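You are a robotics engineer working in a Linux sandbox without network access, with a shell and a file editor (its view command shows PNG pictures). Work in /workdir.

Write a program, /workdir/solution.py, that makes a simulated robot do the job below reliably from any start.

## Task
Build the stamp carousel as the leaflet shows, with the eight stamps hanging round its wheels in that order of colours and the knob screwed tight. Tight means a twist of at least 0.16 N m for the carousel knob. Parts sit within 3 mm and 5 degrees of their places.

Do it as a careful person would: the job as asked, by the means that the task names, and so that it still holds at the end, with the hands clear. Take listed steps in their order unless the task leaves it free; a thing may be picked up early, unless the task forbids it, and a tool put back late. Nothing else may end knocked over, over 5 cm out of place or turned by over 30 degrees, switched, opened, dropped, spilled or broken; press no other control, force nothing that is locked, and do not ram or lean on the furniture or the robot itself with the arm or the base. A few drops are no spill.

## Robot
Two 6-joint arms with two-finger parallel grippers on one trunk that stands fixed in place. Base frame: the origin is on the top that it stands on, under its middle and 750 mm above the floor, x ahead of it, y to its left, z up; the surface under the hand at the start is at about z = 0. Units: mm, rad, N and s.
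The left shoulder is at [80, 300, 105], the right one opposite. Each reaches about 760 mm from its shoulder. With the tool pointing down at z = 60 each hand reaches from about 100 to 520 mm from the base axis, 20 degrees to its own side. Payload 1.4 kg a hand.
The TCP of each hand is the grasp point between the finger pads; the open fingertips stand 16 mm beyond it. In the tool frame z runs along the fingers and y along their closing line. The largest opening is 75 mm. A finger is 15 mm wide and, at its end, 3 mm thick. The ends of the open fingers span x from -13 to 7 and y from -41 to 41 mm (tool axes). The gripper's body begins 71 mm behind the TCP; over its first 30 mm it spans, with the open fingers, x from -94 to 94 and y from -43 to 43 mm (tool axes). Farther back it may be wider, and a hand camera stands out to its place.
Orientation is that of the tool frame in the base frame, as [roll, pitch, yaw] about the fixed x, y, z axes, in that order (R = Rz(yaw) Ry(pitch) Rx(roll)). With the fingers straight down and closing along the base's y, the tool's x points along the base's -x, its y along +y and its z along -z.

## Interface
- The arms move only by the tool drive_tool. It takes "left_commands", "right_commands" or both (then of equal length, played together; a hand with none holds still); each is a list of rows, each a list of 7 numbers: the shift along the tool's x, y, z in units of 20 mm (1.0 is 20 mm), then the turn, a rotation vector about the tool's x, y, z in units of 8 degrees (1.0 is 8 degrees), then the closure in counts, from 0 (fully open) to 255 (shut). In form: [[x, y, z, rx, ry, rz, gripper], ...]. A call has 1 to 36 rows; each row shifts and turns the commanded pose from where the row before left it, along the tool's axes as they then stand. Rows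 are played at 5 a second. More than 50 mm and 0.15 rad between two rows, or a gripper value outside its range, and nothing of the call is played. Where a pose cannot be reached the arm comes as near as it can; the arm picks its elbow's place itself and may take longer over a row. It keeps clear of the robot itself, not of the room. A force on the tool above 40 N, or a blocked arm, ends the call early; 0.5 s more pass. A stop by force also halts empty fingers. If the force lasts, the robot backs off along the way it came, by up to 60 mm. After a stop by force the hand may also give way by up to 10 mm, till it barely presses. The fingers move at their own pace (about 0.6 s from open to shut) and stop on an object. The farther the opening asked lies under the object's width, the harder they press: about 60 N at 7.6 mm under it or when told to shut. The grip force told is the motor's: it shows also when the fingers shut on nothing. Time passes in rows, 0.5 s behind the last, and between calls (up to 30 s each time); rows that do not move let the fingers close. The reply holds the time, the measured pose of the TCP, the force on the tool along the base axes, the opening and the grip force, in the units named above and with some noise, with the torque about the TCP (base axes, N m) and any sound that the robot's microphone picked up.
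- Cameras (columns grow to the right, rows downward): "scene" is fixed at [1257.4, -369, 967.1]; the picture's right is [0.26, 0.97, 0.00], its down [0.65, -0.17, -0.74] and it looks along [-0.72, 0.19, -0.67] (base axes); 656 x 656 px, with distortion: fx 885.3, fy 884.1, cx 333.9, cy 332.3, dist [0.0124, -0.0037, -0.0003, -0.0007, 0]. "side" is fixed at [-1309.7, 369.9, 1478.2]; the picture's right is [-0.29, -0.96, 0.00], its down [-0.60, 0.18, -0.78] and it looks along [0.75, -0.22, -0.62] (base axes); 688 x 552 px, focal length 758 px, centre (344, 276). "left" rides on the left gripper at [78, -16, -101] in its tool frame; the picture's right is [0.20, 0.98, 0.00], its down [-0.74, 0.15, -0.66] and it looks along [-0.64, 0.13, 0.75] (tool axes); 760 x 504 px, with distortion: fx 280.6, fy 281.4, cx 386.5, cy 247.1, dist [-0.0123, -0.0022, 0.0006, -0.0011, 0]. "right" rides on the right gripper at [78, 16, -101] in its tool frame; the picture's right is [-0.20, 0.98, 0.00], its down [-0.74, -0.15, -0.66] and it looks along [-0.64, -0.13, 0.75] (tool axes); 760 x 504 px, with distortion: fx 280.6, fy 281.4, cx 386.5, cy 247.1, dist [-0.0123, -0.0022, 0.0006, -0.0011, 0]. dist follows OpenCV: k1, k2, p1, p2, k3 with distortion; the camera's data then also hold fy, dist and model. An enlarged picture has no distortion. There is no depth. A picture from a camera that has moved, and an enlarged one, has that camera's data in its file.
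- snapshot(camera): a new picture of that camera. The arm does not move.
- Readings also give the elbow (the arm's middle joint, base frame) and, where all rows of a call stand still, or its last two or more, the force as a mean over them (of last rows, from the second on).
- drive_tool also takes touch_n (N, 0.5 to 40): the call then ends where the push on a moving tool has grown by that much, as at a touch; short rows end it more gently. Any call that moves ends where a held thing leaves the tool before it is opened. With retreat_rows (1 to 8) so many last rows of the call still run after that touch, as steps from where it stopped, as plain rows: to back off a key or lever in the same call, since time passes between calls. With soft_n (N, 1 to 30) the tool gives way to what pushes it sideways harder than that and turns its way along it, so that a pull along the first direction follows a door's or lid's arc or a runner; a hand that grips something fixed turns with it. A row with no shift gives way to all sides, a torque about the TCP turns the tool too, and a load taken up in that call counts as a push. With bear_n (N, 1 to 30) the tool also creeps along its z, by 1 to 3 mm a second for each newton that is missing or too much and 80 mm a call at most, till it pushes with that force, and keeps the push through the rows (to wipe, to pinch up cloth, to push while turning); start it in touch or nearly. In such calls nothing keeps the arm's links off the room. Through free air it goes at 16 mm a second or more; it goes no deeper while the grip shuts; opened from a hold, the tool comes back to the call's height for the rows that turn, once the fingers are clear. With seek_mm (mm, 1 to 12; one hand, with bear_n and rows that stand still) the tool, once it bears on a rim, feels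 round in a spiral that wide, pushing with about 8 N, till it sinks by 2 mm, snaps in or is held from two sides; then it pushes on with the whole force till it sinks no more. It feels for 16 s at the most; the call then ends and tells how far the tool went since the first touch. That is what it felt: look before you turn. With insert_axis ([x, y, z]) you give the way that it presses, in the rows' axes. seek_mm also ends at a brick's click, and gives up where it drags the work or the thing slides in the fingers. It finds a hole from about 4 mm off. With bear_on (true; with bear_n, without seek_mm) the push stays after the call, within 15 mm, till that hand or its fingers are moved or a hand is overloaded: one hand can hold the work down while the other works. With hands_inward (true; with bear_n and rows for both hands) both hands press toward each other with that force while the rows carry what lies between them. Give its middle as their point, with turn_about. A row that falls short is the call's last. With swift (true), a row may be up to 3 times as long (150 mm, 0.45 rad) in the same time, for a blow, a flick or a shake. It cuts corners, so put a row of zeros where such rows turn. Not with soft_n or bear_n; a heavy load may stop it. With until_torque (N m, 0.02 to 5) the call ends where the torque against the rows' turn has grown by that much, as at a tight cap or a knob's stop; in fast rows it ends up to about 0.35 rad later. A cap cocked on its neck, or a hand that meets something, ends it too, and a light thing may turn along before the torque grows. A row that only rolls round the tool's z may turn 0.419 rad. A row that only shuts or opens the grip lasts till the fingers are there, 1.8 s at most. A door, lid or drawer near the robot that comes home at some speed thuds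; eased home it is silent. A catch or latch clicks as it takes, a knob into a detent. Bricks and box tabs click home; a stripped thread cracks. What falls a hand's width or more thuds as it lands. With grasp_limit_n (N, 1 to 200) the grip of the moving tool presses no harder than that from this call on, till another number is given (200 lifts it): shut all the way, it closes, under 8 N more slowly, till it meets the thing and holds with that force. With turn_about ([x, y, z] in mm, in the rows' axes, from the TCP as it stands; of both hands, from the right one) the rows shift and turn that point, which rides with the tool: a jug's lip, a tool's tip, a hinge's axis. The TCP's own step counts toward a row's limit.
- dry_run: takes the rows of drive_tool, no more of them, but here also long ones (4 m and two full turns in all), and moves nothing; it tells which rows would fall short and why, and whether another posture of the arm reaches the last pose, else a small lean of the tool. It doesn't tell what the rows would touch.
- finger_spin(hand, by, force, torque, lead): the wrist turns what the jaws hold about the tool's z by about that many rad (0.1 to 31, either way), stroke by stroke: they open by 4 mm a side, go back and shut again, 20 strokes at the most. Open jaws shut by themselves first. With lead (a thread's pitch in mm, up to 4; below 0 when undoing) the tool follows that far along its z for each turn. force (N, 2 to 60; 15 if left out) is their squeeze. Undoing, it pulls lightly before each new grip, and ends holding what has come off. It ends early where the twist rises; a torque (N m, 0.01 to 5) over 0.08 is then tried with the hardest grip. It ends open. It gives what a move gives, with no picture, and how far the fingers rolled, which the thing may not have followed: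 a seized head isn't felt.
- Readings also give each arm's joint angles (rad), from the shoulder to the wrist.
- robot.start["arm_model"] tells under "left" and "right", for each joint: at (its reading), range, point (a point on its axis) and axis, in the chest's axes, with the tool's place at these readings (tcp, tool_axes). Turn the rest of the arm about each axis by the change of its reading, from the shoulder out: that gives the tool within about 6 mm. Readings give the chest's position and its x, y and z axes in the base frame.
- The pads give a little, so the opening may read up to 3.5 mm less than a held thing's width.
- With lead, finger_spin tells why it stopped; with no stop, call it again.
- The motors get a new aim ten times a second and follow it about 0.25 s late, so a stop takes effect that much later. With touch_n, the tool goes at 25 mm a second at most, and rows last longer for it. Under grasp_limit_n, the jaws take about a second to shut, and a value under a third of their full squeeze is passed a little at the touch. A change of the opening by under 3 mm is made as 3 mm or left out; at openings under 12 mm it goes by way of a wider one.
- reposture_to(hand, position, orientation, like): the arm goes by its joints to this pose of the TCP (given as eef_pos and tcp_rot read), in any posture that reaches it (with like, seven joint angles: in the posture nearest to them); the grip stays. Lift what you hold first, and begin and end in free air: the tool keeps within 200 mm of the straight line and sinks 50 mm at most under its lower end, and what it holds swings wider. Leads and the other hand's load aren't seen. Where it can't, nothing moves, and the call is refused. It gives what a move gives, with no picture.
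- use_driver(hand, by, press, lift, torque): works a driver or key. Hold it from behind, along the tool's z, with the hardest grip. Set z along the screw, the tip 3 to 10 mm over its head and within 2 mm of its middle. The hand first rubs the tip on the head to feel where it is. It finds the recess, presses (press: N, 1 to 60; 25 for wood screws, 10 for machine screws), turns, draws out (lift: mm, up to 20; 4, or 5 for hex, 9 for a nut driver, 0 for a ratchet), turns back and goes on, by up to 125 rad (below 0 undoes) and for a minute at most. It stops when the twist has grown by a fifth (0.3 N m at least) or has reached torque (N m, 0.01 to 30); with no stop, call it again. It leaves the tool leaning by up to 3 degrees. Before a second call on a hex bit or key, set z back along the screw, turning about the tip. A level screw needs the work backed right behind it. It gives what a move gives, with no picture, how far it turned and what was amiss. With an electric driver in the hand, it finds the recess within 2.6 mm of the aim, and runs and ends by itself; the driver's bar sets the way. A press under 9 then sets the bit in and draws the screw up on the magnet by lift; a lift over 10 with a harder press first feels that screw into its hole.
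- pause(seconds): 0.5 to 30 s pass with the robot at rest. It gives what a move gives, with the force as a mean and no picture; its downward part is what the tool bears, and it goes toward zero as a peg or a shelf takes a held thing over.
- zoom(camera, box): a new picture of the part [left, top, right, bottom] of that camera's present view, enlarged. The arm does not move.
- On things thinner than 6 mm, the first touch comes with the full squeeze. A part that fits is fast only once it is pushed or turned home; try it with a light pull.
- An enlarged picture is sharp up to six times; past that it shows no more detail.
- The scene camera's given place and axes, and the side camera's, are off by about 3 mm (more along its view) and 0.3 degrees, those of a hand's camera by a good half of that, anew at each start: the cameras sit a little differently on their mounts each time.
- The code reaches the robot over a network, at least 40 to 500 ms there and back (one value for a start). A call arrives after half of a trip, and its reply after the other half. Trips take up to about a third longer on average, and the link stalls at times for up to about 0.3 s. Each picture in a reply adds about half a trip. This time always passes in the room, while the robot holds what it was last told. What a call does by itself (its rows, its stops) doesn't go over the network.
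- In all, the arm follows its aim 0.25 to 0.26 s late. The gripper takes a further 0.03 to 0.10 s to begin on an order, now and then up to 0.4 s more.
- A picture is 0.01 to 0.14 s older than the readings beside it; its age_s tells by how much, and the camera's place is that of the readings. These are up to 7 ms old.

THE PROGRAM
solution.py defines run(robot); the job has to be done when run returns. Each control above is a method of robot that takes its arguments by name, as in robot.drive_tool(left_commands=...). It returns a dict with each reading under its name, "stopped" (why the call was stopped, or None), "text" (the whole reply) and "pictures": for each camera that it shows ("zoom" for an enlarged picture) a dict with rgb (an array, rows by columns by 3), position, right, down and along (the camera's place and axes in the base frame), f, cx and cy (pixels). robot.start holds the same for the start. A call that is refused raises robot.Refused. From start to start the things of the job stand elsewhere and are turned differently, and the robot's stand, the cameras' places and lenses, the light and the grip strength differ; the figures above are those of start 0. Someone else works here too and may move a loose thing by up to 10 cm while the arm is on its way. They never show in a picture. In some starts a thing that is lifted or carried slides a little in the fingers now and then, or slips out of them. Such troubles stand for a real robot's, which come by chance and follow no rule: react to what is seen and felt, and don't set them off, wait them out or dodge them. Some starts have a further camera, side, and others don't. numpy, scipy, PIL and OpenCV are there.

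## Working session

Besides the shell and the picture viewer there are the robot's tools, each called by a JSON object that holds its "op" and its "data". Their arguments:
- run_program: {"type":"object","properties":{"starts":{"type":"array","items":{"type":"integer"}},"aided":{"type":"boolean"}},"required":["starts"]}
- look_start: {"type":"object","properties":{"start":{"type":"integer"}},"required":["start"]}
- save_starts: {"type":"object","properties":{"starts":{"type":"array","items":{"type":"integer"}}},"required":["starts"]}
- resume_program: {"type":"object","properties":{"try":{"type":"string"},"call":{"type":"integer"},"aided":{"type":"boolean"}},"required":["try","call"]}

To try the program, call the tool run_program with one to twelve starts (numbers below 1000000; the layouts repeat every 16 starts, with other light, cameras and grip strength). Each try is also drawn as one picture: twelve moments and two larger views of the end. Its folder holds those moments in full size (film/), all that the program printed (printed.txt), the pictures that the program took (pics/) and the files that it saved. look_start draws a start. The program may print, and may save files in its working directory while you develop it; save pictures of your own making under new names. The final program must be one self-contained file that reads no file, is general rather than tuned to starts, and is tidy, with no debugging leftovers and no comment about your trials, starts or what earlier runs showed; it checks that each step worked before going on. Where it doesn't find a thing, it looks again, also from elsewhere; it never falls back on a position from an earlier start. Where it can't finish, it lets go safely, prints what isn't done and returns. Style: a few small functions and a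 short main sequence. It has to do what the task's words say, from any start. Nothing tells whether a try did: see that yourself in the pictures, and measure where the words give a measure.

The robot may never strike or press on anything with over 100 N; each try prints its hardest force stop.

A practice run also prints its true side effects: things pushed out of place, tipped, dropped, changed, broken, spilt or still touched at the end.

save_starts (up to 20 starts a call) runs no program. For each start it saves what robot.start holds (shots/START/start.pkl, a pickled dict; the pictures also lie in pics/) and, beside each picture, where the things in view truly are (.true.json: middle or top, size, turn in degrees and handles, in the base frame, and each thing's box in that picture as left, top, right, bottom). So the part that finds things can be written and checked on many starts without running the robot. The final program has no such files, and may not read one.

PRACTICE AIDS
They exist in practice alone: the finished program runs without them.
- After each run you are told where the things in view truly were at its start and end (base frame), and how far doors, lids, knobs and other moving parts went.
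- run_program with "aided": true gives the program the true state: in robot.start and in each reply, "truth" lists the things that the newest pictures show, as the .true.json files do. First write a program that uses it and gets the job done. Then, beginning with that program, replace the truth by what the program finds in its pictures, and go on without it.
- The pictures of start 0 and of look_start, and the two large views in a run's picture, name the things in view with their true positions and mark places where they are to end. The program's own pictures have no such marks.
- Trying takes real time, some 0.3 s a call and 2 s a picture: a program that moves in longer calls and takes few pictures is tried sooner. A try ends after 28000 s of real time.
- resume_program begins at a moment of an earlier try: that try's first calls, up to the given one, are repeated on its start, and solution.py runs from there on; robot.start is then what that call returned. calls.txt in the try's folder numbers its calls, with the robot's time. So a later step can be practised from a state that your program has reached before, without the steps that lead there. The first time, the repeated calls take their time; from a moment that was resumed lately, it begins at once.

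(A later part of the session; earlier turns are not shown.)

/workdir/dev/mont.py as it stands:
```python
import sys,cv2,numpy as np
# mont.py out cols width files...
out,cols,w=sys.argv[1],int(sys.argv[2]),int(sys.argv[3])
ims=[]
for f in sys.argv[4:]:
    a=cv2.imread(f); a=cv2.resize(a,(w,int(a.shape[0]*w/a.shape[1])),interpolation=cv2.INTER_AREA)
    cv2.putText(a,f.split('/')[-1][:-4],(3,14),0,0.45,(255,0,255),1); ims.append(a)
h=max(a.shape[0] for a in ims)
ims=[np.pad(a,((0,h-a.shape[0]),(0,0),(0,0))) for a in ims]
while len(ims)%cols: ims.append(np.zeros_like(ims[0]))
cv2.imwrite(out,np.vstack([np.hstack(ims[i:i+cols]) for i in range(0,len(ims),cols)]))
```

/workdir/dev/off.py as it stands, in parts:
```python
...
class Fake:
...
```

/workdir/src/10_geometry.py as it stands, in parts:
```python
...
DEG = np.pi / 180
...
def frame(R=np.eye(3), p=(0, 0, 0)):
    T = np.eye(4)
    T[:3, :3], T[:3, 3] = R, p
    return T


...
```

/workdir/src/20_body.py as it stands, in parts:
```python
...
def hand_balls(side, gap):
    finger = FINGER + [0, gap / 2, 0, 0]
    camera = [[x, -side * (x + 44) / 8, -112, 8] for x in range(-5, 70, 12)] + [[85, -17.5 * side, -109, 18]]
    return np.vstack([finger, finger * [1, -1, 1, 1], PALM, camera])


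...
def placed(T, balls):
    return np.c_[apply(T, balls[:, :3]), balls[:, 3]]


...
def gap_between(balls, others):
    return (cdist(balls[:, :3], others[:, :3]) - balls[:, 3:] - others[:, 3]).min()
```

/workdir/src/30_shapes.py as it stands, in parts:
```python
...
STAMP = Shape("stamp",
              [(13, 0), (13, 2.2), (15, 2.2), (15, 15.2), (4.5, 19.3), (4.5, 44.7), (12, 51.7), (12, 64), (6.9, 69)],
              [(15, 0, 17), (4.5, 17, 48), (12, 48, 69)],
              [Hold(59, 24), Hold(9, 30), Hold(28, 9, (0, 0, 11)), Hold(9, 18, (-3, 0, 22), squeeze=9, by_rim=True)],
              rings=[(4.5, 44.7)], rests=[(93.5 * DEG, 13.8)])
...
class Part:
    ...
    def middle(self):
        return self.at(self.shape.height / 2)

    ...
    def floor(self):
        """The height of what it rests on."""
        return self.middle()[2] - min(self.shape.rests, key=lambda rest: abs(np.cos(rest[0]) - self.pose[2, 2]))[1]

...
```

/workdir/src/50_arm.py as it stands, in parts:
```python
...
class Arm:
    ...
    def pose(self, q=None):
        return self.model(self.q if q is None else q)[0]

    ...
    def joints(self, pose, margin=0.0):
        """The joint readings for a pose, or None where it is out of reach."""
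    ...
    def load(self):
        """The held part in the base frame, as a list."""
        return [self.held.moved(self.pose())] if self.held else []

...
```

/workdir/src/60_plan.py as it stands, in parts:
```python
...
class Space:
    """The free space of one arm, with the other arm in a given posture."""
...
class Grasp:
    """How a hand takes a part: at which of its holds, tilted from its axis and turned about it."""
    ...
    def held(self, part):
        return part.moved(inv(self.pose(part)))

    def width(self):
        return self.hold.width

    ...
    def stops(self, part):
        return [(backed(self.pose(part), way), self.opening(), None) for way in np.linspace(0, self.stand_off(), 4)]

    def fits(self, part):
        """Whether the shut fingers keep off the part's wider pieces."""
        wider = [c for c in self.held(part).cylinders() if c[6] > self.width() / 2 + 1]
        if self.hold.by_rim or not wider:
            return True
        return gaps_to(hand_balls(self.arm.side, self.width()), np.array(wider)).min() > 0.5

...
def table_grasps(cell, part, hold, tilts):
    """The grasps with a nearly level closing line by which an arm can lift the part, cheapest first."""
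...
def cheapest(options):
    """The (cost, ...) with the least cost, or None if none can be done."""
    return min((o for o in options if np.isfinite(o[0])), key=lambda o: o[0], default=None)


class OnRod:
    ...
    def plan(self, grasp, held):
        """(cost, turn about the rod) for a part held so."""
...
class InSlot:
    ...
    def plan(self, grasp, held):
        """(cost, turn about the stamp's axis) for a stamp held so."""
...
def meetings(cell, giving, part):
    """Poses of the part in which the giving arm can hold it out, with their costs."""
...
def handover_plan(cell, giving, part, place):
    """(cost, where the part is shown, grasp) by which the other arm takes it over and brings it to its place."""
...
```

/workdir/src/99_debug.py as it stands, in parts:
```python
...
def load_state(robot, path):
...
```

```bash
cd /workdir && for s in 2010 2018 2023 2008; do echo "== $s"; grep -n -E "TROUBLE|stopped|SOUND|=== state|^plan|gripped|REFUSED" runs/047_start$s/debug.txt | cut -c1-230 | tail -n 32; done
```

```text
== 2010
275:REFUSED
277:plan blue 49.98 left (9, 30) -120.0 -187.8 False
279:REFUSED
281:plan blue 53.92 left (9, 30) -120.0 -171.8 False
283:REFUSED
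285:plan blue 54.45 left (9, 30) -115.0 -171.8 False
287:REFUSED
289:plan blue 63.97 left (9, 30) -125.0 -163.8 True
298:gripped left 28.9 30 23.9 off [-0.43 -0.02 -0.46]
309:gripped right 22.8 24 22.6 off [ 0.13  1.1  -3.3 ]
331:=== state 07 call 464 time 693.6 731.8 real 1121
332:plan black 78.87 left (9, 18) 90.0 30.0 False
341:gripped left 17.3 18 9.0 off [-0.65 -1.52 -0.84]
342:stopped left [-0.3  -0.53  0.6   0.31  0.28 -0.29] ['time: 753.3', "left joints allow a turn about the tool's z of: [0.698, -3.491]", 'stopped in row 3 (left hand): the held thing left the tool; the commanded pose is now the m
343:TROUBLE the left arm was stopped: the part slipped out of its fingers 482
344:=== state trouble1 call 482 time 753.3 731.8 real 1147
386:plan black 77.43 left (9, 18) -90.0 190.0 False
395:gripped left 19.4 18 7.0 off [-0.46  1.   -0.28]
396:REFUSED
398:plan black 76.43 left (9, 18) -90.0 195.0 False
408:gripped left 18.7 18 5.8 off [-0.34  0.46  0.54]
409:REFUSED
411:plan black 77.49 left (9, 18) -90.0 200.0 False
421:gripped left 18.4 18 12.0 off [-0.21 -0.43  0.58]
422:REFUSED
424:plan black 86.36 left (9, 18) -90.0 220.0 False
428:TROUBLE a part is not where it was 603
429:=== state trouble2 call 603 time 959.6 839.6 real 1352
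508:TROUBLE black: not to be seen 729
509:=== state trouble3 call 729 time 1195.7 1232.6 real 1661
588:TROUBLE black: not to be seen 855
589:=== state trouble4 call 855 time 1485.8 1522.5 real 1971
== 2018
272:plan green 19.95 right (59, 24) 20.0 0.0 False
281:gripped right 23.0 24 21.3 off [-0.66  0.38 -1.52]
302:=== state 07 call 423 time 461.5 623.8 real 933
303:plan yellow 31.79 left (9, 30) -95.0 179.28 False
312:gripped left 28.8 30 21.7 off [-0.62  0.49 -0.99]
324:gripped right 23.0 24 21.8 off [-1.65  0.52 -1.73]
346:=== state 08 call 500 time 682.5 715.4 real 1066
347:plan tube 36.03 right (10, 18) 130.0 359.93 False
356:gripped right 16.0 18 21.9 off [ 2.73  1.02 -0.58]
367:gripped left 16.3 18 22.0 off [ 0.34 -0.07 -0.3 ]
386:=== state 09 call 571 time 808.6 780.9 real 1199
387:plan small wheel -26.65 right (17, 24) 35.0 40.0 False
396:gripped right 22.1 24 21.8 off [ 3.14  0.19 -0.64]
418:=== state 10 call 617 time 808.6 862.1 real 1273
419:plan purple 17.02 right (59, 24) 30.0 10.0 False
428:gripped right 23.0 24 21.7 off [ 1.96  0.52 -1.05]
449:=== state 11 call 662 time 808.6 929.6 real 1359
450:plan orange 17.1 right (59, 24) 30.0 60.0 False
459:gripped right 23.0 24 21.6 off [-0.26 -0.05 -0.6 ]
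480:=== state 12 call 713 time 808.6 980.2 real 1434
481:plan white 18.2 right (59, 24) 30.0 10.0 False
490:gripped right 23.0 24 21.9 off [-1.14 -0.55 -2.1 ]
511:=== state 13 call 760 time 808.6 1026.7 real 1494
512:plan knob 37.11 right (16, 28) 45.0 0.0 False
519:TROUBLE a part is not where it was 770
520:=== state trouble2 call 770 time 808.6 1042.7 real 1511
594:TROUBLE knob: not to be reached 896
595:=== state trouble3 call 896 time 1260.9 1296.8 real 1772
669:TROUBLE knob: not to be reached 1022
670:=== state trouble4 call 1022 time 1521.9 1557.6 real 2026
744:TROUBLE knob: not to be reached 1148
745:=== state trouble5 call 1148 time 1781.6 1817.3 real 2285
== 2023
53:=== state 01 call 62 time 85.6 126.3 real 178
54:plan tube 13.94 right (45, 18) 30.0 0.0 False
63:gripped right 16.3 18 21.9 off [ 0.34  1.46 -0.83]
85:=== state 02 call 110 time 85.6 214.5 real 271
86:plan large wheel 14.2 left (17, 24) 25.0 0.0 False
95:gripped left 22.6 24 24.2 off [-1.39  0.36 -0.59]
98:SOUND 130 heard: thud
99:stopped left [-22.19  32.57 -45.56  15.45   0.17   1.87] ['time: 246.6', "left joints allow a turn about the tool's z of: [2.269, -2.094]", 'heard: thud', 'stopped in row 3 (left hand): the held thing left the tool; the command
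100:TROUBLE the left arm was stopped: the part slipped out of its fingers 130
101:=== state trouble0 call 130 time 246.6 214.5 real 317
183:TROUBLE large wheel: not to be seen 257
184:=== state trouble1 call 257 time 524.8 565.8 real 747
265:TROUBLE large wheel: not to be seen 383
266:=== state trouble2 call 383 time 863.8 904.5 real 1143
347:TROUBLE large wheel: not to be seen 509
348:=== state trouble3 call 509 time 1203.8 1245.0 real 1506
== 2008
159:=== state trouble0 call 233 time 372.3 345.4 real 610
204:plan blue 18.24 left (59, 24) 50.0 270.0 False
213:gripped left 23.1 24 21.0 off [-1.85 -0.45 -0.74]
234:=== state 05 call 331 time 537.3 458.6 real 818
235:plan red 18.25 right (59, 24) 50.0 30.0 False
244:gripped right 22.9 24 22.0 off [ 1.98  0.53 -1.19]
265:=== state 06 call 380 time 537.3 591.3 real 893
266:plan green 19.77 right (59, 24) 50.0 340.0 False
275:gripped right 22.9 24 21.2 off [ 0.45 -0.04  0.31]
296:=== state 07 call 426 time 537.3 649.1 real 975
297:plan black 32.09 left (9, 30) -95.0 -179.92 False
307:gripped left 28.8 30 21.0 off [-0.79  0.    0.26]
319:gripped right 22.9 24 21.5 off [-3.14 -0.68 -0.18]
341:=== state 08 call 501 time 714.2 743.2 real 1105
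342:plan tube 13.6 right (45, 18) 35.0 80.0 False
352:gripped right 16.6 18 21.3 off [-0.26 -0.08  0.3 ]
372:=== state 09 call 545 time 777.0 800.5 real 1176
373:plan small wheel -26.17 right (17, 24) 40.0 350.0 False
382:gripped right 23.2 24 20.9 off [ 2.42  0.08 -0.72]
404:=== state 10 call 595 time 777.0 858.2 real 1247
405:plan orange 16.28 left (59, 24) 50.0 290.0 False
414:gripped left 22.8 24 22.3 off [ 1.74  0.5  -0.47]
435:=== state 11 call 647 time 931.2 858.2 real 1345
436:plan white 17.26 right (59, 24) 50.0 10.0 False
445:gripped right 22.9 24 20.9 off [ 2.86  0.78 -0.82]
466:=== state 12 call 696 time 931.2 986.8 real 1421
467:plan purple 17.27 right (59, 24) 50.0 10.0 False
477:gripped right 22.9 24 21.3 off [-0.07  0.79  0.23]
498:=== state 13 call 752 time 931.2 1047.6 real 1507
499:plan knob 33.91 right (16, 28) 45.0 0.0 False
508:gripped right 26.6 28 21.7 off [ 0.01  0.35 -0.56]
533:=== state 14 call 804 time 931.2 1106.9 real 1596
```

View /workdir/runs/047_start2023/film.png

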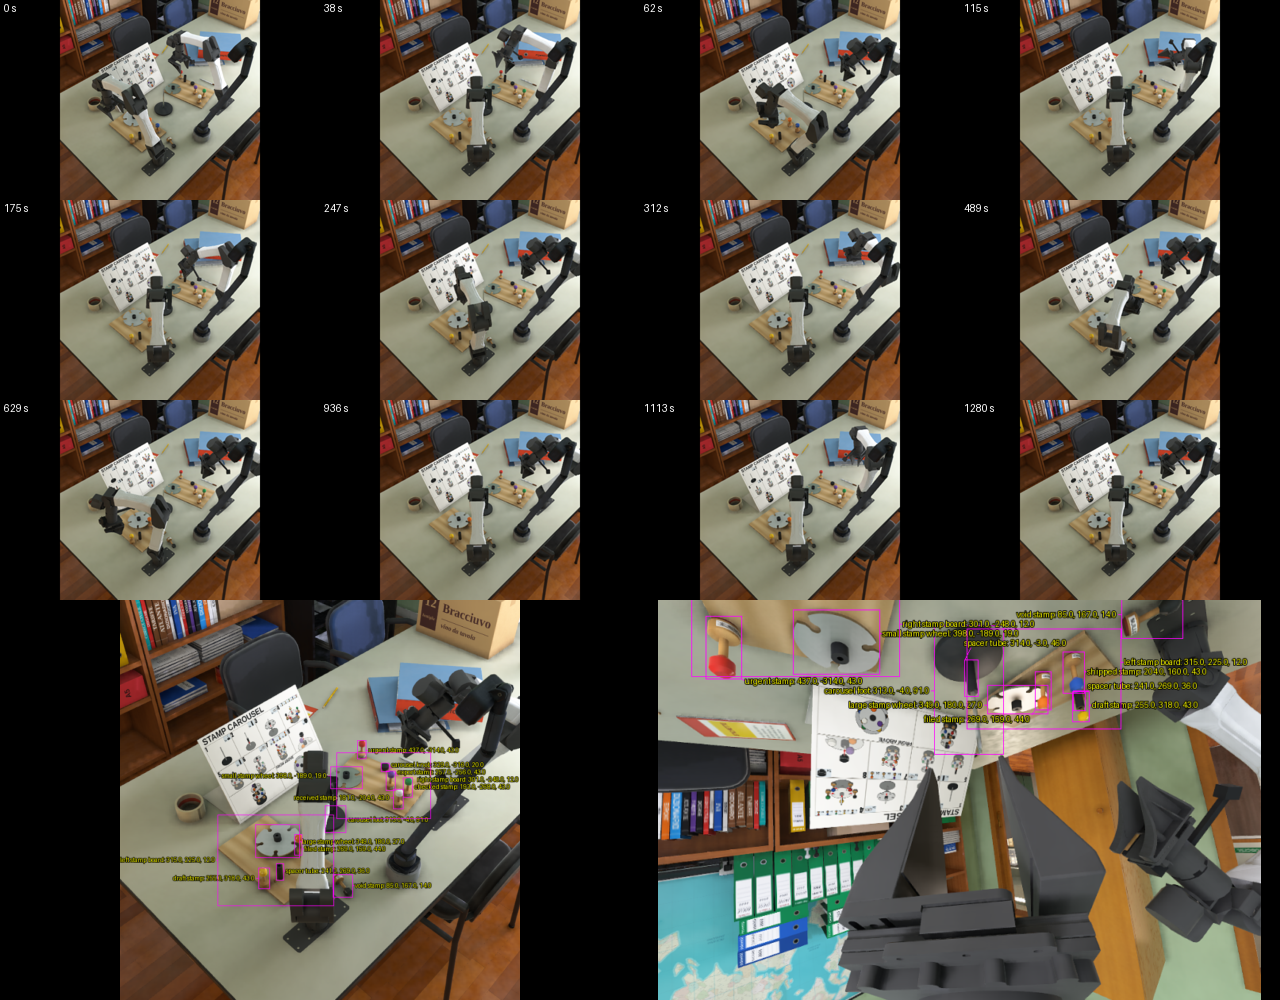

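```bash
cd /workdir && for d in runs/04[037]_start*; do echo "== $d $(grep -c '^gripped' $d/debug.txt)"; grep -n -B3 -E "TROUBLE" $d/debug.txt | grep -E "TROUBLE|stopped|SOUND|gripped|^[0-9]*-load" | cut -c1-130 | head -12; done 2>&1 | cut -c1-140
```

```text
== runs/040_start22 14
== runs/040_start26 15
281-gripped left 17.7 18 24.2 off [-3.01 -1.32  0.33]
282-stopped left [ 0.12  0.26 -0.39  0.27  0.08 -0.03] ['time: 559.2', "left joints allow a turn about the tool's z of: [0.698, -1
283:TROUBLE the left arm was stopped: the part slipped out of its fingers 397
== runs/040_start27 14
453:TROUBLE a part is not where it was 727
== runs/040_start3 14
433-SOUND 705 heard: thud
434-stopped right [-2.44  2.43  0.89 -0.31  0.32  0.  ] ['time: 851.6', "right joints allow a turn about the tool's z of: [2.269, 
435:TROUBLE the right arm was stopped: the part slipped out of its fingers 705
== runs/040_start44 16
277-SOUND 441 heard: thud
278-stopped left [-0.84  0.93  0.02 -0.48 -0.3  -0.45] ['time: 684.7', "left joints allow a turn about the tool's z of: [1.745, -2
279:TROUBLE the left arm was stopped: the part slipped out of its fingers 441
525:TROUBLE the part in the fingers is not to be made out 821
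744-stopped right [-0.59  1.32  2.16  0.2   0.5   1.03] ['time: 1695.7', "right hand out of reach, approached as far as the arm ca
745-stopped right [ 0.47  2.86 -9.96  6.82 -0.29 -0.1 ] ['time: 1703.1', "right joints allow a turn about the tool's z of: [3.316,
746:TROUBLE the right arm was stopped: it fell short 1155
== runs/043_start33 14
325:TROUBLE a part is not where it was 513
== runs/043_start37 14
596-stopped left [-0.14  1.13  0.    2.62 -0.91  1.96] ['time: 1610.5', "left hand out of reach, approached as far as the arm can:
597-stopped left [  0.08   6.71 -14.46   7.73  -0.24  -0.21] ['time: 1619.4', "left joints allow a turn about the tool's z of: [0.
598:TROUBLE the left arm was stopped: it fell short 952
== runs/043_start40 13
507:TROUBLE a part is not where it was 790
588:TROUBLE knob: not to be reached 916
669:TROUBLE knob: not to be reached 1042
756:TROUBLE knob: not to be reached 1172
== runs/043_start42 6
281:TROUBLE blue: not to be reached 397
362:TROUBLE blue: not to be reached 467
431:TROUBLE blue: not to be reached 531
512:TROUBLE blue: not to be reached 601
== runs/043_start45 14
== runs/047_start2008 15
156-gripped left 22.9 24 21.4 off [-0.82  0.11 -1.09]
157-stopped left [-0.05  0.17 -0.11 -0.06 -0.14 -0.13] ['time: 372.3', "left joints allow a turn about the tool's z of: [2.443, -1
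158:TROUBLE the left arm was stopped: the part slipped out of its fingers 233
== runs/047_start2010 12
224-load left 0.15 [ 3.11  2.88 -1.72] [-1.94  5.13  1.68]
226-stopped left [-38.56  38.67 -27.7   -5.9  -14.97 -46.1 ] ['time: 488.9', "left joints allow a turn about the tool's z of: [2.2
227:TROUBLE the left arm was stopped: the part slipped out of its fingers 331
341-gripped left 17.3 18 9.0 off [-0.65 -1.52 -0.84]
342-stopped left [-0.3  -0.53  0.6   0.31  0.28 -0.29] ['time: 753.3', "left joints allow a turn about the tool's z of: [0.698, -3
343:TROUBLE the left arm was stopped: the part slipped out of its fingers 482
428:TROUBLE a part is not where it was 603
508:TROUBLE black: not to be seen 729
588:TROUBLE black: not to be seen 855
== runs/047_start2018 15
191-gripped left 23.0 24 21.1 off [-0.55 -0.19 -0.48]
192-stopped left [-0.26  0.4  -0.16  0.05 -0.09  0.01] ['time: 413.0', "left joints allow a turn about the tool's z of: [2.618, -1
193:TROUBLE the left arm was stopped: stopped in row 5 (left hand): the held thing left the tool; the commanded pose is now the me
196-stopped left [ 0.3  -0.45 -0.19  0.25  0.33  0.01] ['time: 414.9', "left joints allow a turn about the tool's z of: [2.443, -2
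197:TROUBLE the left arm was stopped: the part slipped out of its fingers 278
519:TROUBLE a part is not where it was 770
594:TROUBLE knob: not to be reached 896
669:TROUBLE knob: not to be reached 1022
744:TROUBLE knob: not to be reached 1148
== runs/047_start2020 13
== runs/047_start2023 2
98-SOUND 130 heard: thud
99-stopped left [-22.19  32.57 -45.56  15.45   0.17   1.87] ['time: 246.6', "left joints allow a turn about the tool's z of: [2.26
100:TROUBLE the left arm was stopped: the part slipped out of its fingers 130
183:TROUBLE large wheel: not to be seen 257
265:TROUBLE large wheel: not to be seen 383
347:TROUBLE large wheel: not to be seen 509
```

```bash
cd /workdir && grep -n -E "TROUBLE|stopped|SOUND|=== state|^plan|gripped|REFUSED|^found|^spot" runs/047_start2010/debug.txt | cut -c1-200 | sed -n 1,400p | awk -F: '$1>120 && $1<430' | grep -v "^[0-9]*:spot.*\]$" | head -90
```

```text
125:gripped left 22.8 24 23.8 off [ 0.39 -0.23  0.57]
150:=== state 04 call 208 time 341.1 178.7 real 588
151:plan green 16.49 right (59, 24) 30.0 50.0 False
160:gripped right 23.1 24 23.9 off [-0.28  1.07 -1.25]
181:=== state 05 call 254 time 341.1 395.9 real 674
182:plan yellow 18.36 left (59, 24) 20.0 20.0 False
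191:gripped left 22.8 24 24.2 off [-1.33 -0.33 -1.38]
212:=== state 06 call 309 time 460.8 395.9 real 762
213:plan black 18.7 left (59, 24) 20.0 20.0 False
222:gripped left 22.8 24 23.8 off [-0.86  0.4   0.99]
223:SOUND 329 heard: thud
226:stopped left [-38.56  38.67 -27.7   -5.9  -14.97 -46.1 ] ['time: 488.9', "left joints allow a turn about the tool's z of: [2.269, -2.094]", 'stopped in row 1 (left hand): the held thing left the t
227:TROUBLE the left arm was stopped: the part slipped out of its fingers 331
228:=== state trouble0 call 331 time 488.9 395.9 real 799
262:found small wheel [446.17 -20.45  15.98] [ 0. -0.  1.] 0.94
263:found white [ 390.5  -131.04   40.3 ] [ 0. -0.  1.] 0.94
264:found orange [250.5  390.4   40.56] [ 0. -0.  1.] 0.91
265:found purple [ 440.94 -198.74   37.71] [ 0. -0.  1.] 0.89
266:found blue [136.1  318.18  16.26] [-1.    0.05 -0.03] 0.81
267:found black [358.28 412.08  18.89] [ 0.98  0.19 -0.07] 0.79
268:found tube [253.49 503.02  31.46] [ 0. -0.  1.] 1.0
269:found knob [ 472.37 -119.95   16.35] [ 0. -0.  1.] 1.0
270:plan blue 47.97 left (9, 30) -120.0 -179.88 False
275:REFUSED
277:plan blue 49.98 left (9, 30) -120.0 -187.8 False
279:REFUSED
281:plan blue 53.92 left (9, 30) -120.0 -171.8 False
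283:REFUSED
285:plan blue 54.45 left (9, 30) -115.0 -171.8 False
287:REFUSED
289:plan blue 63.97 left (9, 30) -125.0 -163.8 True
298:gripped left 28.9 30 23.9 off [-0.43 -0.02 -0.46]
309:gripped right 22.8 24 22.6 off [ 0.13  1.1  -3.3 ]
331:=== state 07 call 464 time 693.6 731.8 real 1121
332:plan black 78.87 left (9, 18) 90.0 30.0 False
341:gripped left 17.3 18 9.0 off [-0.65 -1.52 -0.84]
342:stopped left [-0.3  -0.53  0.6   0.31  0.28 -0.29] ['time: 753.3', "left joints allow a turn about the tool's z of: [0.698, -3.491]", 'stopped in row 3 (left hand): the held thing left the tool; t
343:TROUBLE the left arm was stopped: the part slipped out of its fingers 482
344:=== state trouble1 call 482 time 753.3 731.8 real 1147
379:found small wheel [446.19 -19.86  17.3 ] [ 0. -0.  1.] 0.95
380:found white [ 390.2  -132.33   40.22] [0. 0. 1.] 0.96
381:found purple [ 441.18 -198.94   38.45] [0. 0. 1.] 0.94
382:found orange [249.99 391.04  40.75] [ 0. -0.  1.] 0.88
383:found black [357.48 410.98  19.14] [ 0.96 -0.28 -0.09] 0.8
384:found tube [253.97 502.73  31.43] [ 0. -0.  1.] 1.0
385:found knob [ 470.72 -122.75   15.01] [-0.  0.  1.] 1.0
386:plan black 77.43 left (9, 18) -90.0 190.0 False
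395:gripped left 19.4 18 7.0 off [-0.46  1.   -0.28]
396:REFUSED
398:plan black 76.43 left (9, 18) -90.0 195.0 False
408:gripped left 18.7 18 5.8 off [-0.34  0.46  0.54]
409:REFUSED
411:plan black 77.49 left (9, 18) -90.0 200.0 False
421:gripped left 18.4 18 12.0 off [-0.21 -0.43  0.58]
422:REFUSED
424:plan black 86.36 left (9, 18) -90.0 220.0 False
428:TROUBLE a part is not where it was 603
429:=== state trouble2 call 603 time 959.6 839.6 real 1352
```

```bash
cd /workdir; cat dev/off.py dev/p1.py | cut -c1-220; ls runs/047_start2010/dbg | sed -n 1,400p | tr '\n' ' ' | cut -c1-100
```

```text
import sys,glob,json,os
os.environ['OMP_NUM_THREADS']=os.environ['OPENBLAS_NUM_THREADS']='1'
for f in sorted(glob.glob('/workdir/src/*.py')): exec(compile(open(f).read(),f,'exec'))
cv2.setNumThreads(1)
NAMES=dict(void='black',draft='yellow',checked='green',shipped='blue',urgent='red',export='purple',received='white',filed='orange')
def true_parts(things):
    out=[]
    for t in things:
        n=t['name']; sh={'carousel foot':FOOT,'spacer tube':TUBE,'large stamp wheel':LARGE_WHEEL,'small stamp wheel':SMALL_WHEEL,'carousel knob':KNOB}.get(n,STAMP if n.endswith('stamp') else None)
        if sh is None: continue
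        R=rot((t['yaw']-90*bool(sh.slots))*DEG*Z)@rot(-t['tilt']*DEG*X)
        out.append(Part(sh,frame(R,t['centre']-R[:,2]*sh.height/2),NAMES.get(n.split()[0],sh.name)))
    return out
def layout(s):
    th={}
    for f in glob.glob(f'/workdir/shots/{s%16}/pics/*.true.json'):
        for t in json.load(open(f))['things']: th[(t['name'],tuple(t['centre']))]=t
    return true_parts(th.values())
class Fake:
    def __init__(s,st): s.start=st
    def drive_tool(s,**k): return s.start
    def zoom(s,camera,box): return {'pictures':{'zoom':s.start['pictures'][camera]}}
def load(run):
    st,log=pickle.load(open(run+'/log.pkl','rb'))
    for e in log: e['pic']['rgb']=cv2.imdecode(e['pic']['rgb'],1)
    arms={n:Arm(Fake(st),n) for n in SIDES}
    arms['left'].other,arms['right'].other=arms['right'],arms['left']
    return arms,log
def view_of(arms,e):
    for a,q in zip(arms.values(),e['qs']): a.q=q
    a=arms[e['arm']]; return a.view(e['pic'])
def sheet(ims,cols,w,out='/tmp/m.jpg'):
    ims=[cv2.resize(i,(w,int(i.shape[0]*w/i.shape[1])),interpolation=cv2.INTER_AREA) for i in ims]; h=max(i.shape[0] for i in ims)
    S=np.zeros((h*-(-len(ims)//cols),w*cols,3),np.uint8)
    for k,i in enumerate(ims): S[k//cols*h:k//cols*h+i.shape[0],k%cols*w:k%cols*w+w]=i
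    cv2.imwrite(out,S,[1,88])
def debug(*a,**k): pass
def calibrated(run):
    arms,log=load(run); obs=pickle.load(open('/workdir/dev/feet2.pkl','rb'))[run]
    place=calibrate(list(arms.values()),[(arms[n],qs[n=='right'],p) for n,qs,p,s in obs if s>.7])
    P=layout(int(run.split('start')[1])); F=[p for p in P if p.shape is FOOT][0]
    d=place-F.pose[:3,3]
    return [view_of(arms,e) for e in log if e['tag']=='survey'],[p.moved(frame(p=d)) for p in P]
RUNS=[r[:-8] for r in sorted(glob.glob('../runs/01[12]*/log.pkl'))]
def crop(v,p,parts=(),size=150,w=60):
    im=draw(v,list(parts)); u=v.px(p.middle()); r=w*v.f/v.depth(p.middle()); k=size/2/r
    return cv2.warpAffine(im,np.array([[-k,0,size/2+k*u[0]],[0,-k,size/2+k*u[1]]]),(size,size))
class Replay:
    """Hands out the saved zoom pictures of a run from a call on."""
    def __init__(s,run,call):
        s.last={}; zs=[int(l.split()[0]) for l in open(run+'/calls.txt') if l.strip().endswith('zoom')]
        fs=sorted(glob.glob(run+'/pics/*_zoom.png'),key=lambda f:int(os.path.basename(f).split('_')[0]))
        s.files=[f[:-4] for z,f in zip(zs[-len(fs):],fs) if z>=call]
    def zoom(s,camera,box):
        f=s.files.pop(0)
        p=json.load(open(f+'.json')); p['rgb']=cv2.imread(f+'.png')[...,::-1].copy(); return {'pictures':{'zoom':p}}
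def state_calls(run):
    return {l.split()[2]:int(l.split()[4]) for l in open(run+'/debug.txt') if l.startswith('=== state')}
from off import *
import off
st=pickle.load(open('../shots/0/start.pkl','rb'))
def mk(s):
    c=Cell(Fake(st)); P=layout(s); c.built=[p for p in P if p.shape is FOOT]; c.loose=[p for p in P if p.shape is not FOOT]; c.note_places()
    for a in c.arms: a.perch=a.q=a.aim=perch_for(a,c.built[0])
    return c
def show(p): return 'NONE' if p is None else f"{p[1].arm.name[0]}{p[1].tilt/DEG:.0f}:{p[1].cost:.0f}+{p[0]-p[1].cost:.0f}"
if __name__=='__main__':
  for s in range(int(sys.argv[1]),16,2):
    c=mk(s); t=time.time(); out=f"{s} "+str([(a.perch/DEG).round().astype(int).tolist()[:4] for a in c.arms])
    for sh,h in ((TUBE,16),(LARGE_WHEEL,71),(TUBE,93),(SMALL_WHEEL,148),(KNOB,178)):
        pl=OnRod(c,h); opts=[(direct_plan(c,p,pl),p) for p in c.loose if p.shape is sh]
        out+=' | '+' '.join(show(o) for o,p in opts)
        p=min(opts,key=lambda o:o[0][0] if o[0] else 1e9)[1]; c.loose.remove(p); p.pose=pl.seat(); c.built.append(p)
        if sh is SMALL_WHEEL: c.loose=[p for p in c.loose if p.shape is not STAMP]
    print(out,round(time.time()-t),flush=True)
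001_first_sight.jpg 002_first_sight.jpg 003_bearings.jpg 004_bearings.jpg 005_bearings.jpg 006_beari
```

```bash
cd /workdir && ls runs/047_start2010/dbg | grep -n spot | tail -22 | tr '\n' ' '; cd dev && cat > s1.py <<'EOF'
from p1 import *
c=load_state(Fake(st),'../runs/047_start2010/state_07.pkl')
p=[p for p in c.loose if p.name=='black'][0]
print(p.middle(),p.pose[:3,2],p.floor())
pl=c.slots['black']
for hold in STAMP.holds:
    t=time.time()
    gs=table_grasps(c,p,hold,np.arange(-180,180,5)*DEG)
    print(hold.height,hold.width,len(gs),[(g.arm.name[0],round(g.tilt/DEG),round(g.turn/DEG),round(g.cost),g.cramped) for g in gs[:8]],round(time.time()-t))
    tried={}
    if hold is STAMP.holds[0] or hold.by_rim: continue
    for g in gs:
        if tried.setdefault((g.arm.name,g.tilt>0),g) is g:
            t=time.time(); h=handover_plan(c,g,p,pl); print('  ',g.arm.name,round(g.tilt/DEG),h and round(h[0]),round(time.time()-t))
EOF
python3 s1.py
```

```text
86:086_spot.jpg 87:087_spot.jpg 105:105_spot.jpg 106:106_spot.jpg 107:107_spot.jpg 108:108_spot.jpg 111:111_spot.jpg 112:112_spot.jpg 113:113_spot.jpg 123:123_spot.jpg 124:124_spot.jpg 125:125_spot.jpg 142:142_spot.jpg 143:143_spot.jpg 144:144_spot.jpg 145:145_spot.jpg 146:146_spot.jpg 147:147_spot.jpg 148:148_spot.jpg 149:149_spot.jpg 150:150_spot.jpg 151:151_spot.jpg [358.28 412.08  18.89] [ 0.98  0.19 -0.07] 5.092078616926862
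59 24 18 [('l', 110, 0, 12, False), ('l', 105, 0, 14, False), ('l', 100, 0, 16, False), ('l', 95, 8, 17, False), ('l', 100, 8, 20, False), ('l', 90, 8, 22, False), ('l', 95, 0, 22, False), ('l', 105, 8, 24, False)] 1
9 30 47 [('l', 105, 0, 6, False), ('l', 100, 0, 6, False), ('l', 110, 0, 6, False), ('l', 95, 8, 8, False), ('l', 115, 0, 8, False), ('l', 100, 8, 8, False), ('l', 105, 8, 9, False), ('l', 105, -8, 9, False)] 1
   left 105 None 0
28 9 26 [('l', 100, 8, 6, False), ('l', 105, 0, 6, False), ('l', 105, 8, 6, False), ('l', 95, 16, 7, False), ('l', 100, 16, 7, False), ('l', 105, 16, 7, False), ('l', 95, 8, 7, False), ('l', 95, 24, 8, False)] 0
   left 100 None 0
9 18 21 [('l', 90, 30, 49, False), ('l', 90, 25, 49, False), ('l', 90, 20, 50, False), ('l', 90, 15, 50, False), ('l', 90, 10, 51, False), ('l', -90, 190, 51, False), ('l', -90, 195, 51, False), ('l', 90, 5, 51, False)] 0
```

```bash
cd /workdir/dev && cat > s2.py <<'EOF'
from p1 import *
c=load_state(Fake(st),'../runs/047_start2010/state_07.pkl')
p=[p for p in c.loose if p.name=='black'][0]
L,R=c.arms
# hands only: which relative poses leave room
part=Part(STAMP,frame())
for hold in STAMP.holds[1:3]:
  for tg in (-130,-115,-100,-85,-70,70,85,100,115,130):
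    g=Grasp(L,hold,tg*DEG)
    if not g.fits(part): print(hold.height,tg,'nofit'); continue
    B=placed(g.pose(part),hand_balls(1,g.width()+4)); row=[]
    for tt in (0,10,20,30,40,50):
        best=[]
        for turn in range(0,360,30):
            t=Grasp(R,STAMP.holds[0],tt*DEG,turn*DEG)
            best.append(min(gap_between(placed(P,hand_balls(-1,gap)),B) for P,gap,_ in t.stops(part)))
        row.append(f"{tt}:{max(best):.0f}@{30*np.argmax(best)}({sum(b>5 for b in best)})")
    print(hold.height,tg,*row)
EOF
python3 s2.py
```

```text
9 -130 0:40@90(12) 10:40@90(12) 20:40@90(12) 30:40@90(12) 40:40@90(12) 50:40@90(12)
9 -115 0:40@90(12) 10:39@90(12) 20:39@90(12) 30:40@90(12) 40:40@90(12) 50:40@90(11)
9 -100 0:40@90(12) 10:40@90(12) 20:40@90(12) 30:40@90(12) 40:40@90(11) 50:40@90(11)
9 -85 0:36@90(10) 10:36@90(12) 20:36@90(11) 30:36@90(11) 40:37@90(11) 50:36@90(11)
9 -70 0:28@210(8) 10:28@210(7) 20:20@90(7) 30:21@270(10) 40:31@0(8) 50:30@0(8)
9 70 0:5@0(1) 10:0@0(0) 20:-8@60(0) 30:-5@180(0) 40:3@180(0) 50:4@180(0)
9 85 0:14@0(5) 10:15@0(7) 20:9@60(12) 30:15@180(7) 40:16@180(5) 50:16@180(5)
9 100 0:23@0(12) 10:23@0(12) 20:24@180(12) 30:25@180(12) 40:24@180(11) 50:24@180(11)
9 115 0:29@0(12) 10:30@180(12) 20:30@180(12) 30:30@180(12) 40:29@90(12) 50:28@90(11)
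9 130 0:34@90(12) 10:34@90(12) 20:34@90(12) 30:34@90(12) 40:35@90(12) 50:34@90(12)
28 -130 nofit
28 -115 nofit
28 -100 nofit
28 -85 nofit
28 -70 nofit
28 70 nofit
28 85 nofit
28 100 0:14@0(3) 10:14@0(6) 20:15@180(6) 30:15@180(5) 40:16@180(5) 50:15@180(3)
28 115 nofit
28 130 nofit
```

```bash
cd /workdir/dev && cat > s3.py <<'EOF'
from p1 import *
c=load_state(Fake(st),'../runs/047_start2010/state_07.pkl')
p=[p for p in c.loose if p.name=='black'][0]
L,R=c.arms
place=c.slots['black']
for taker in c.arms:
    grasps = [Grasp(taker, STAMP.holds[0], tilt) for tilt in place.tilts]
    print(taker.name,[(round(g.tilt/DEG),(pl:=place.plan(g, g.held(p))) and round(pl[0])) for g in grasps])
for tg in (-100,105):
    g=Grasp(L,STAMP.holds[1],tg*DEG)
    m=meetings(c,g,p); print(tg,len(m),[(round(k),s.pose[:3,3].astype(int).tolist(),s.pose[:3,2].round(1).tolist()) for k,s in m[:5]])
    n=0;best=[]
    for cost,shown in m:
        space = Space(c, R, [p], (L.joints(g.pose(shown)), g.width() + 4))
        o=cheapest((cost+space.cost(Grasp(R,STAMP.holds[0],tilt*DEG,turn).stops(shown)),tilt) for tilt in (20,30,50) for turn in np.arange(0,360,30)*DEG)
        n+=1
        if o: best.append((round(o[0]),n,o[1]))
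    print(sorted(best)[:10],len(best))
EOF
python3 s3.py
```

```text
left [(0, None), (10, 14), (20, 13), (30, 15), (40, 15), (50, 14)]
right [(0, None), (10, None), (20, None), (30, None), (40, None), (50, None)]
-100 22 [(9, [280, 50, 170], [-0.6, -0.8, 0.0]), (9, [280, 50, 170], [-0.6, -0.8, 0.0]), (10, [280, -50, 250], [-0.6, -0.8, 0.0]), (10, [280, 50, 250], [-0.6, -0.8, 0.0]), (10, [280, 50, 170], [-0.5, -0.7, 0.6])]
[(15, 5, 20), (16, 11, 20), (18, 14, 20), (18, 16, 20), (19, 4, 30), (21, 12, 30), (21, 15, 20), (25, 21, 30), (31, 22, 30), (39, 17, 20)] 11
105 131 [(6, [280, -50, 170], [0.5, -0.7, 0.6]), (6, [280, 50, 170], [0.5, -0.7, 0.6]), (6, [200, 50, 170], [0.5, -0.7, 0.6]), (6, [280, -50, 170], [0.0, -0.8, 0.6]), (7, [200, 50, 170], [0.0, -0.8, 0.6])]
[(12, 10, 50), (13, 1, 50), (13, 2, 30), (13, 3, 50), (13, 5, 30), (13, 7, 30), (13, 17, 30), (13, 18, 50), (13, 20, 50), (14, 4, 30)] 116
```

```bash
cd /workdir && python3 dev/mont.py /tmp/m.jpg 3 560 runs/047_start2010/dbg/{111_spot,113_spot,123_spot,142_spot,148_spot,151_spot}.jpg; ls runs/047_start2023/dbg | grep -n survey | sed -n 13,26p | tr '\n' ' '; python3 - <<'EOF'
import json,glob
for f in glob.glob('/workdir/shots/10/pics/*scene.true.json'):
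    for t in json.load(open(f))['things']:
        if 'board' in t['name']: print(t)
EOF
```

```text
44:044_survey.jpg 45:045_survey.jpg 46:046_survey.jpg 47:047_survey.jpg 48:048_survey.jpg 49:049_survey.jpg 50:050_survey.jpg 51:051_survey.jpg 52:052_survey.jpg 53:053_survey.jpg 54:054_survey.jpg 55:055_survey.jpg 56:056_survey.jpg 57:057_survey.jpg {'name': 'left stamp board', 'centre': [365.0, 375.0, 12.0], 'size': [200.0, 300.0, 23.0], 'yaw': -90.0, 'tilt': 0, 'foot_top_z': [0.0, 23.0], 'box': [206, 164, 419, 314]}
```

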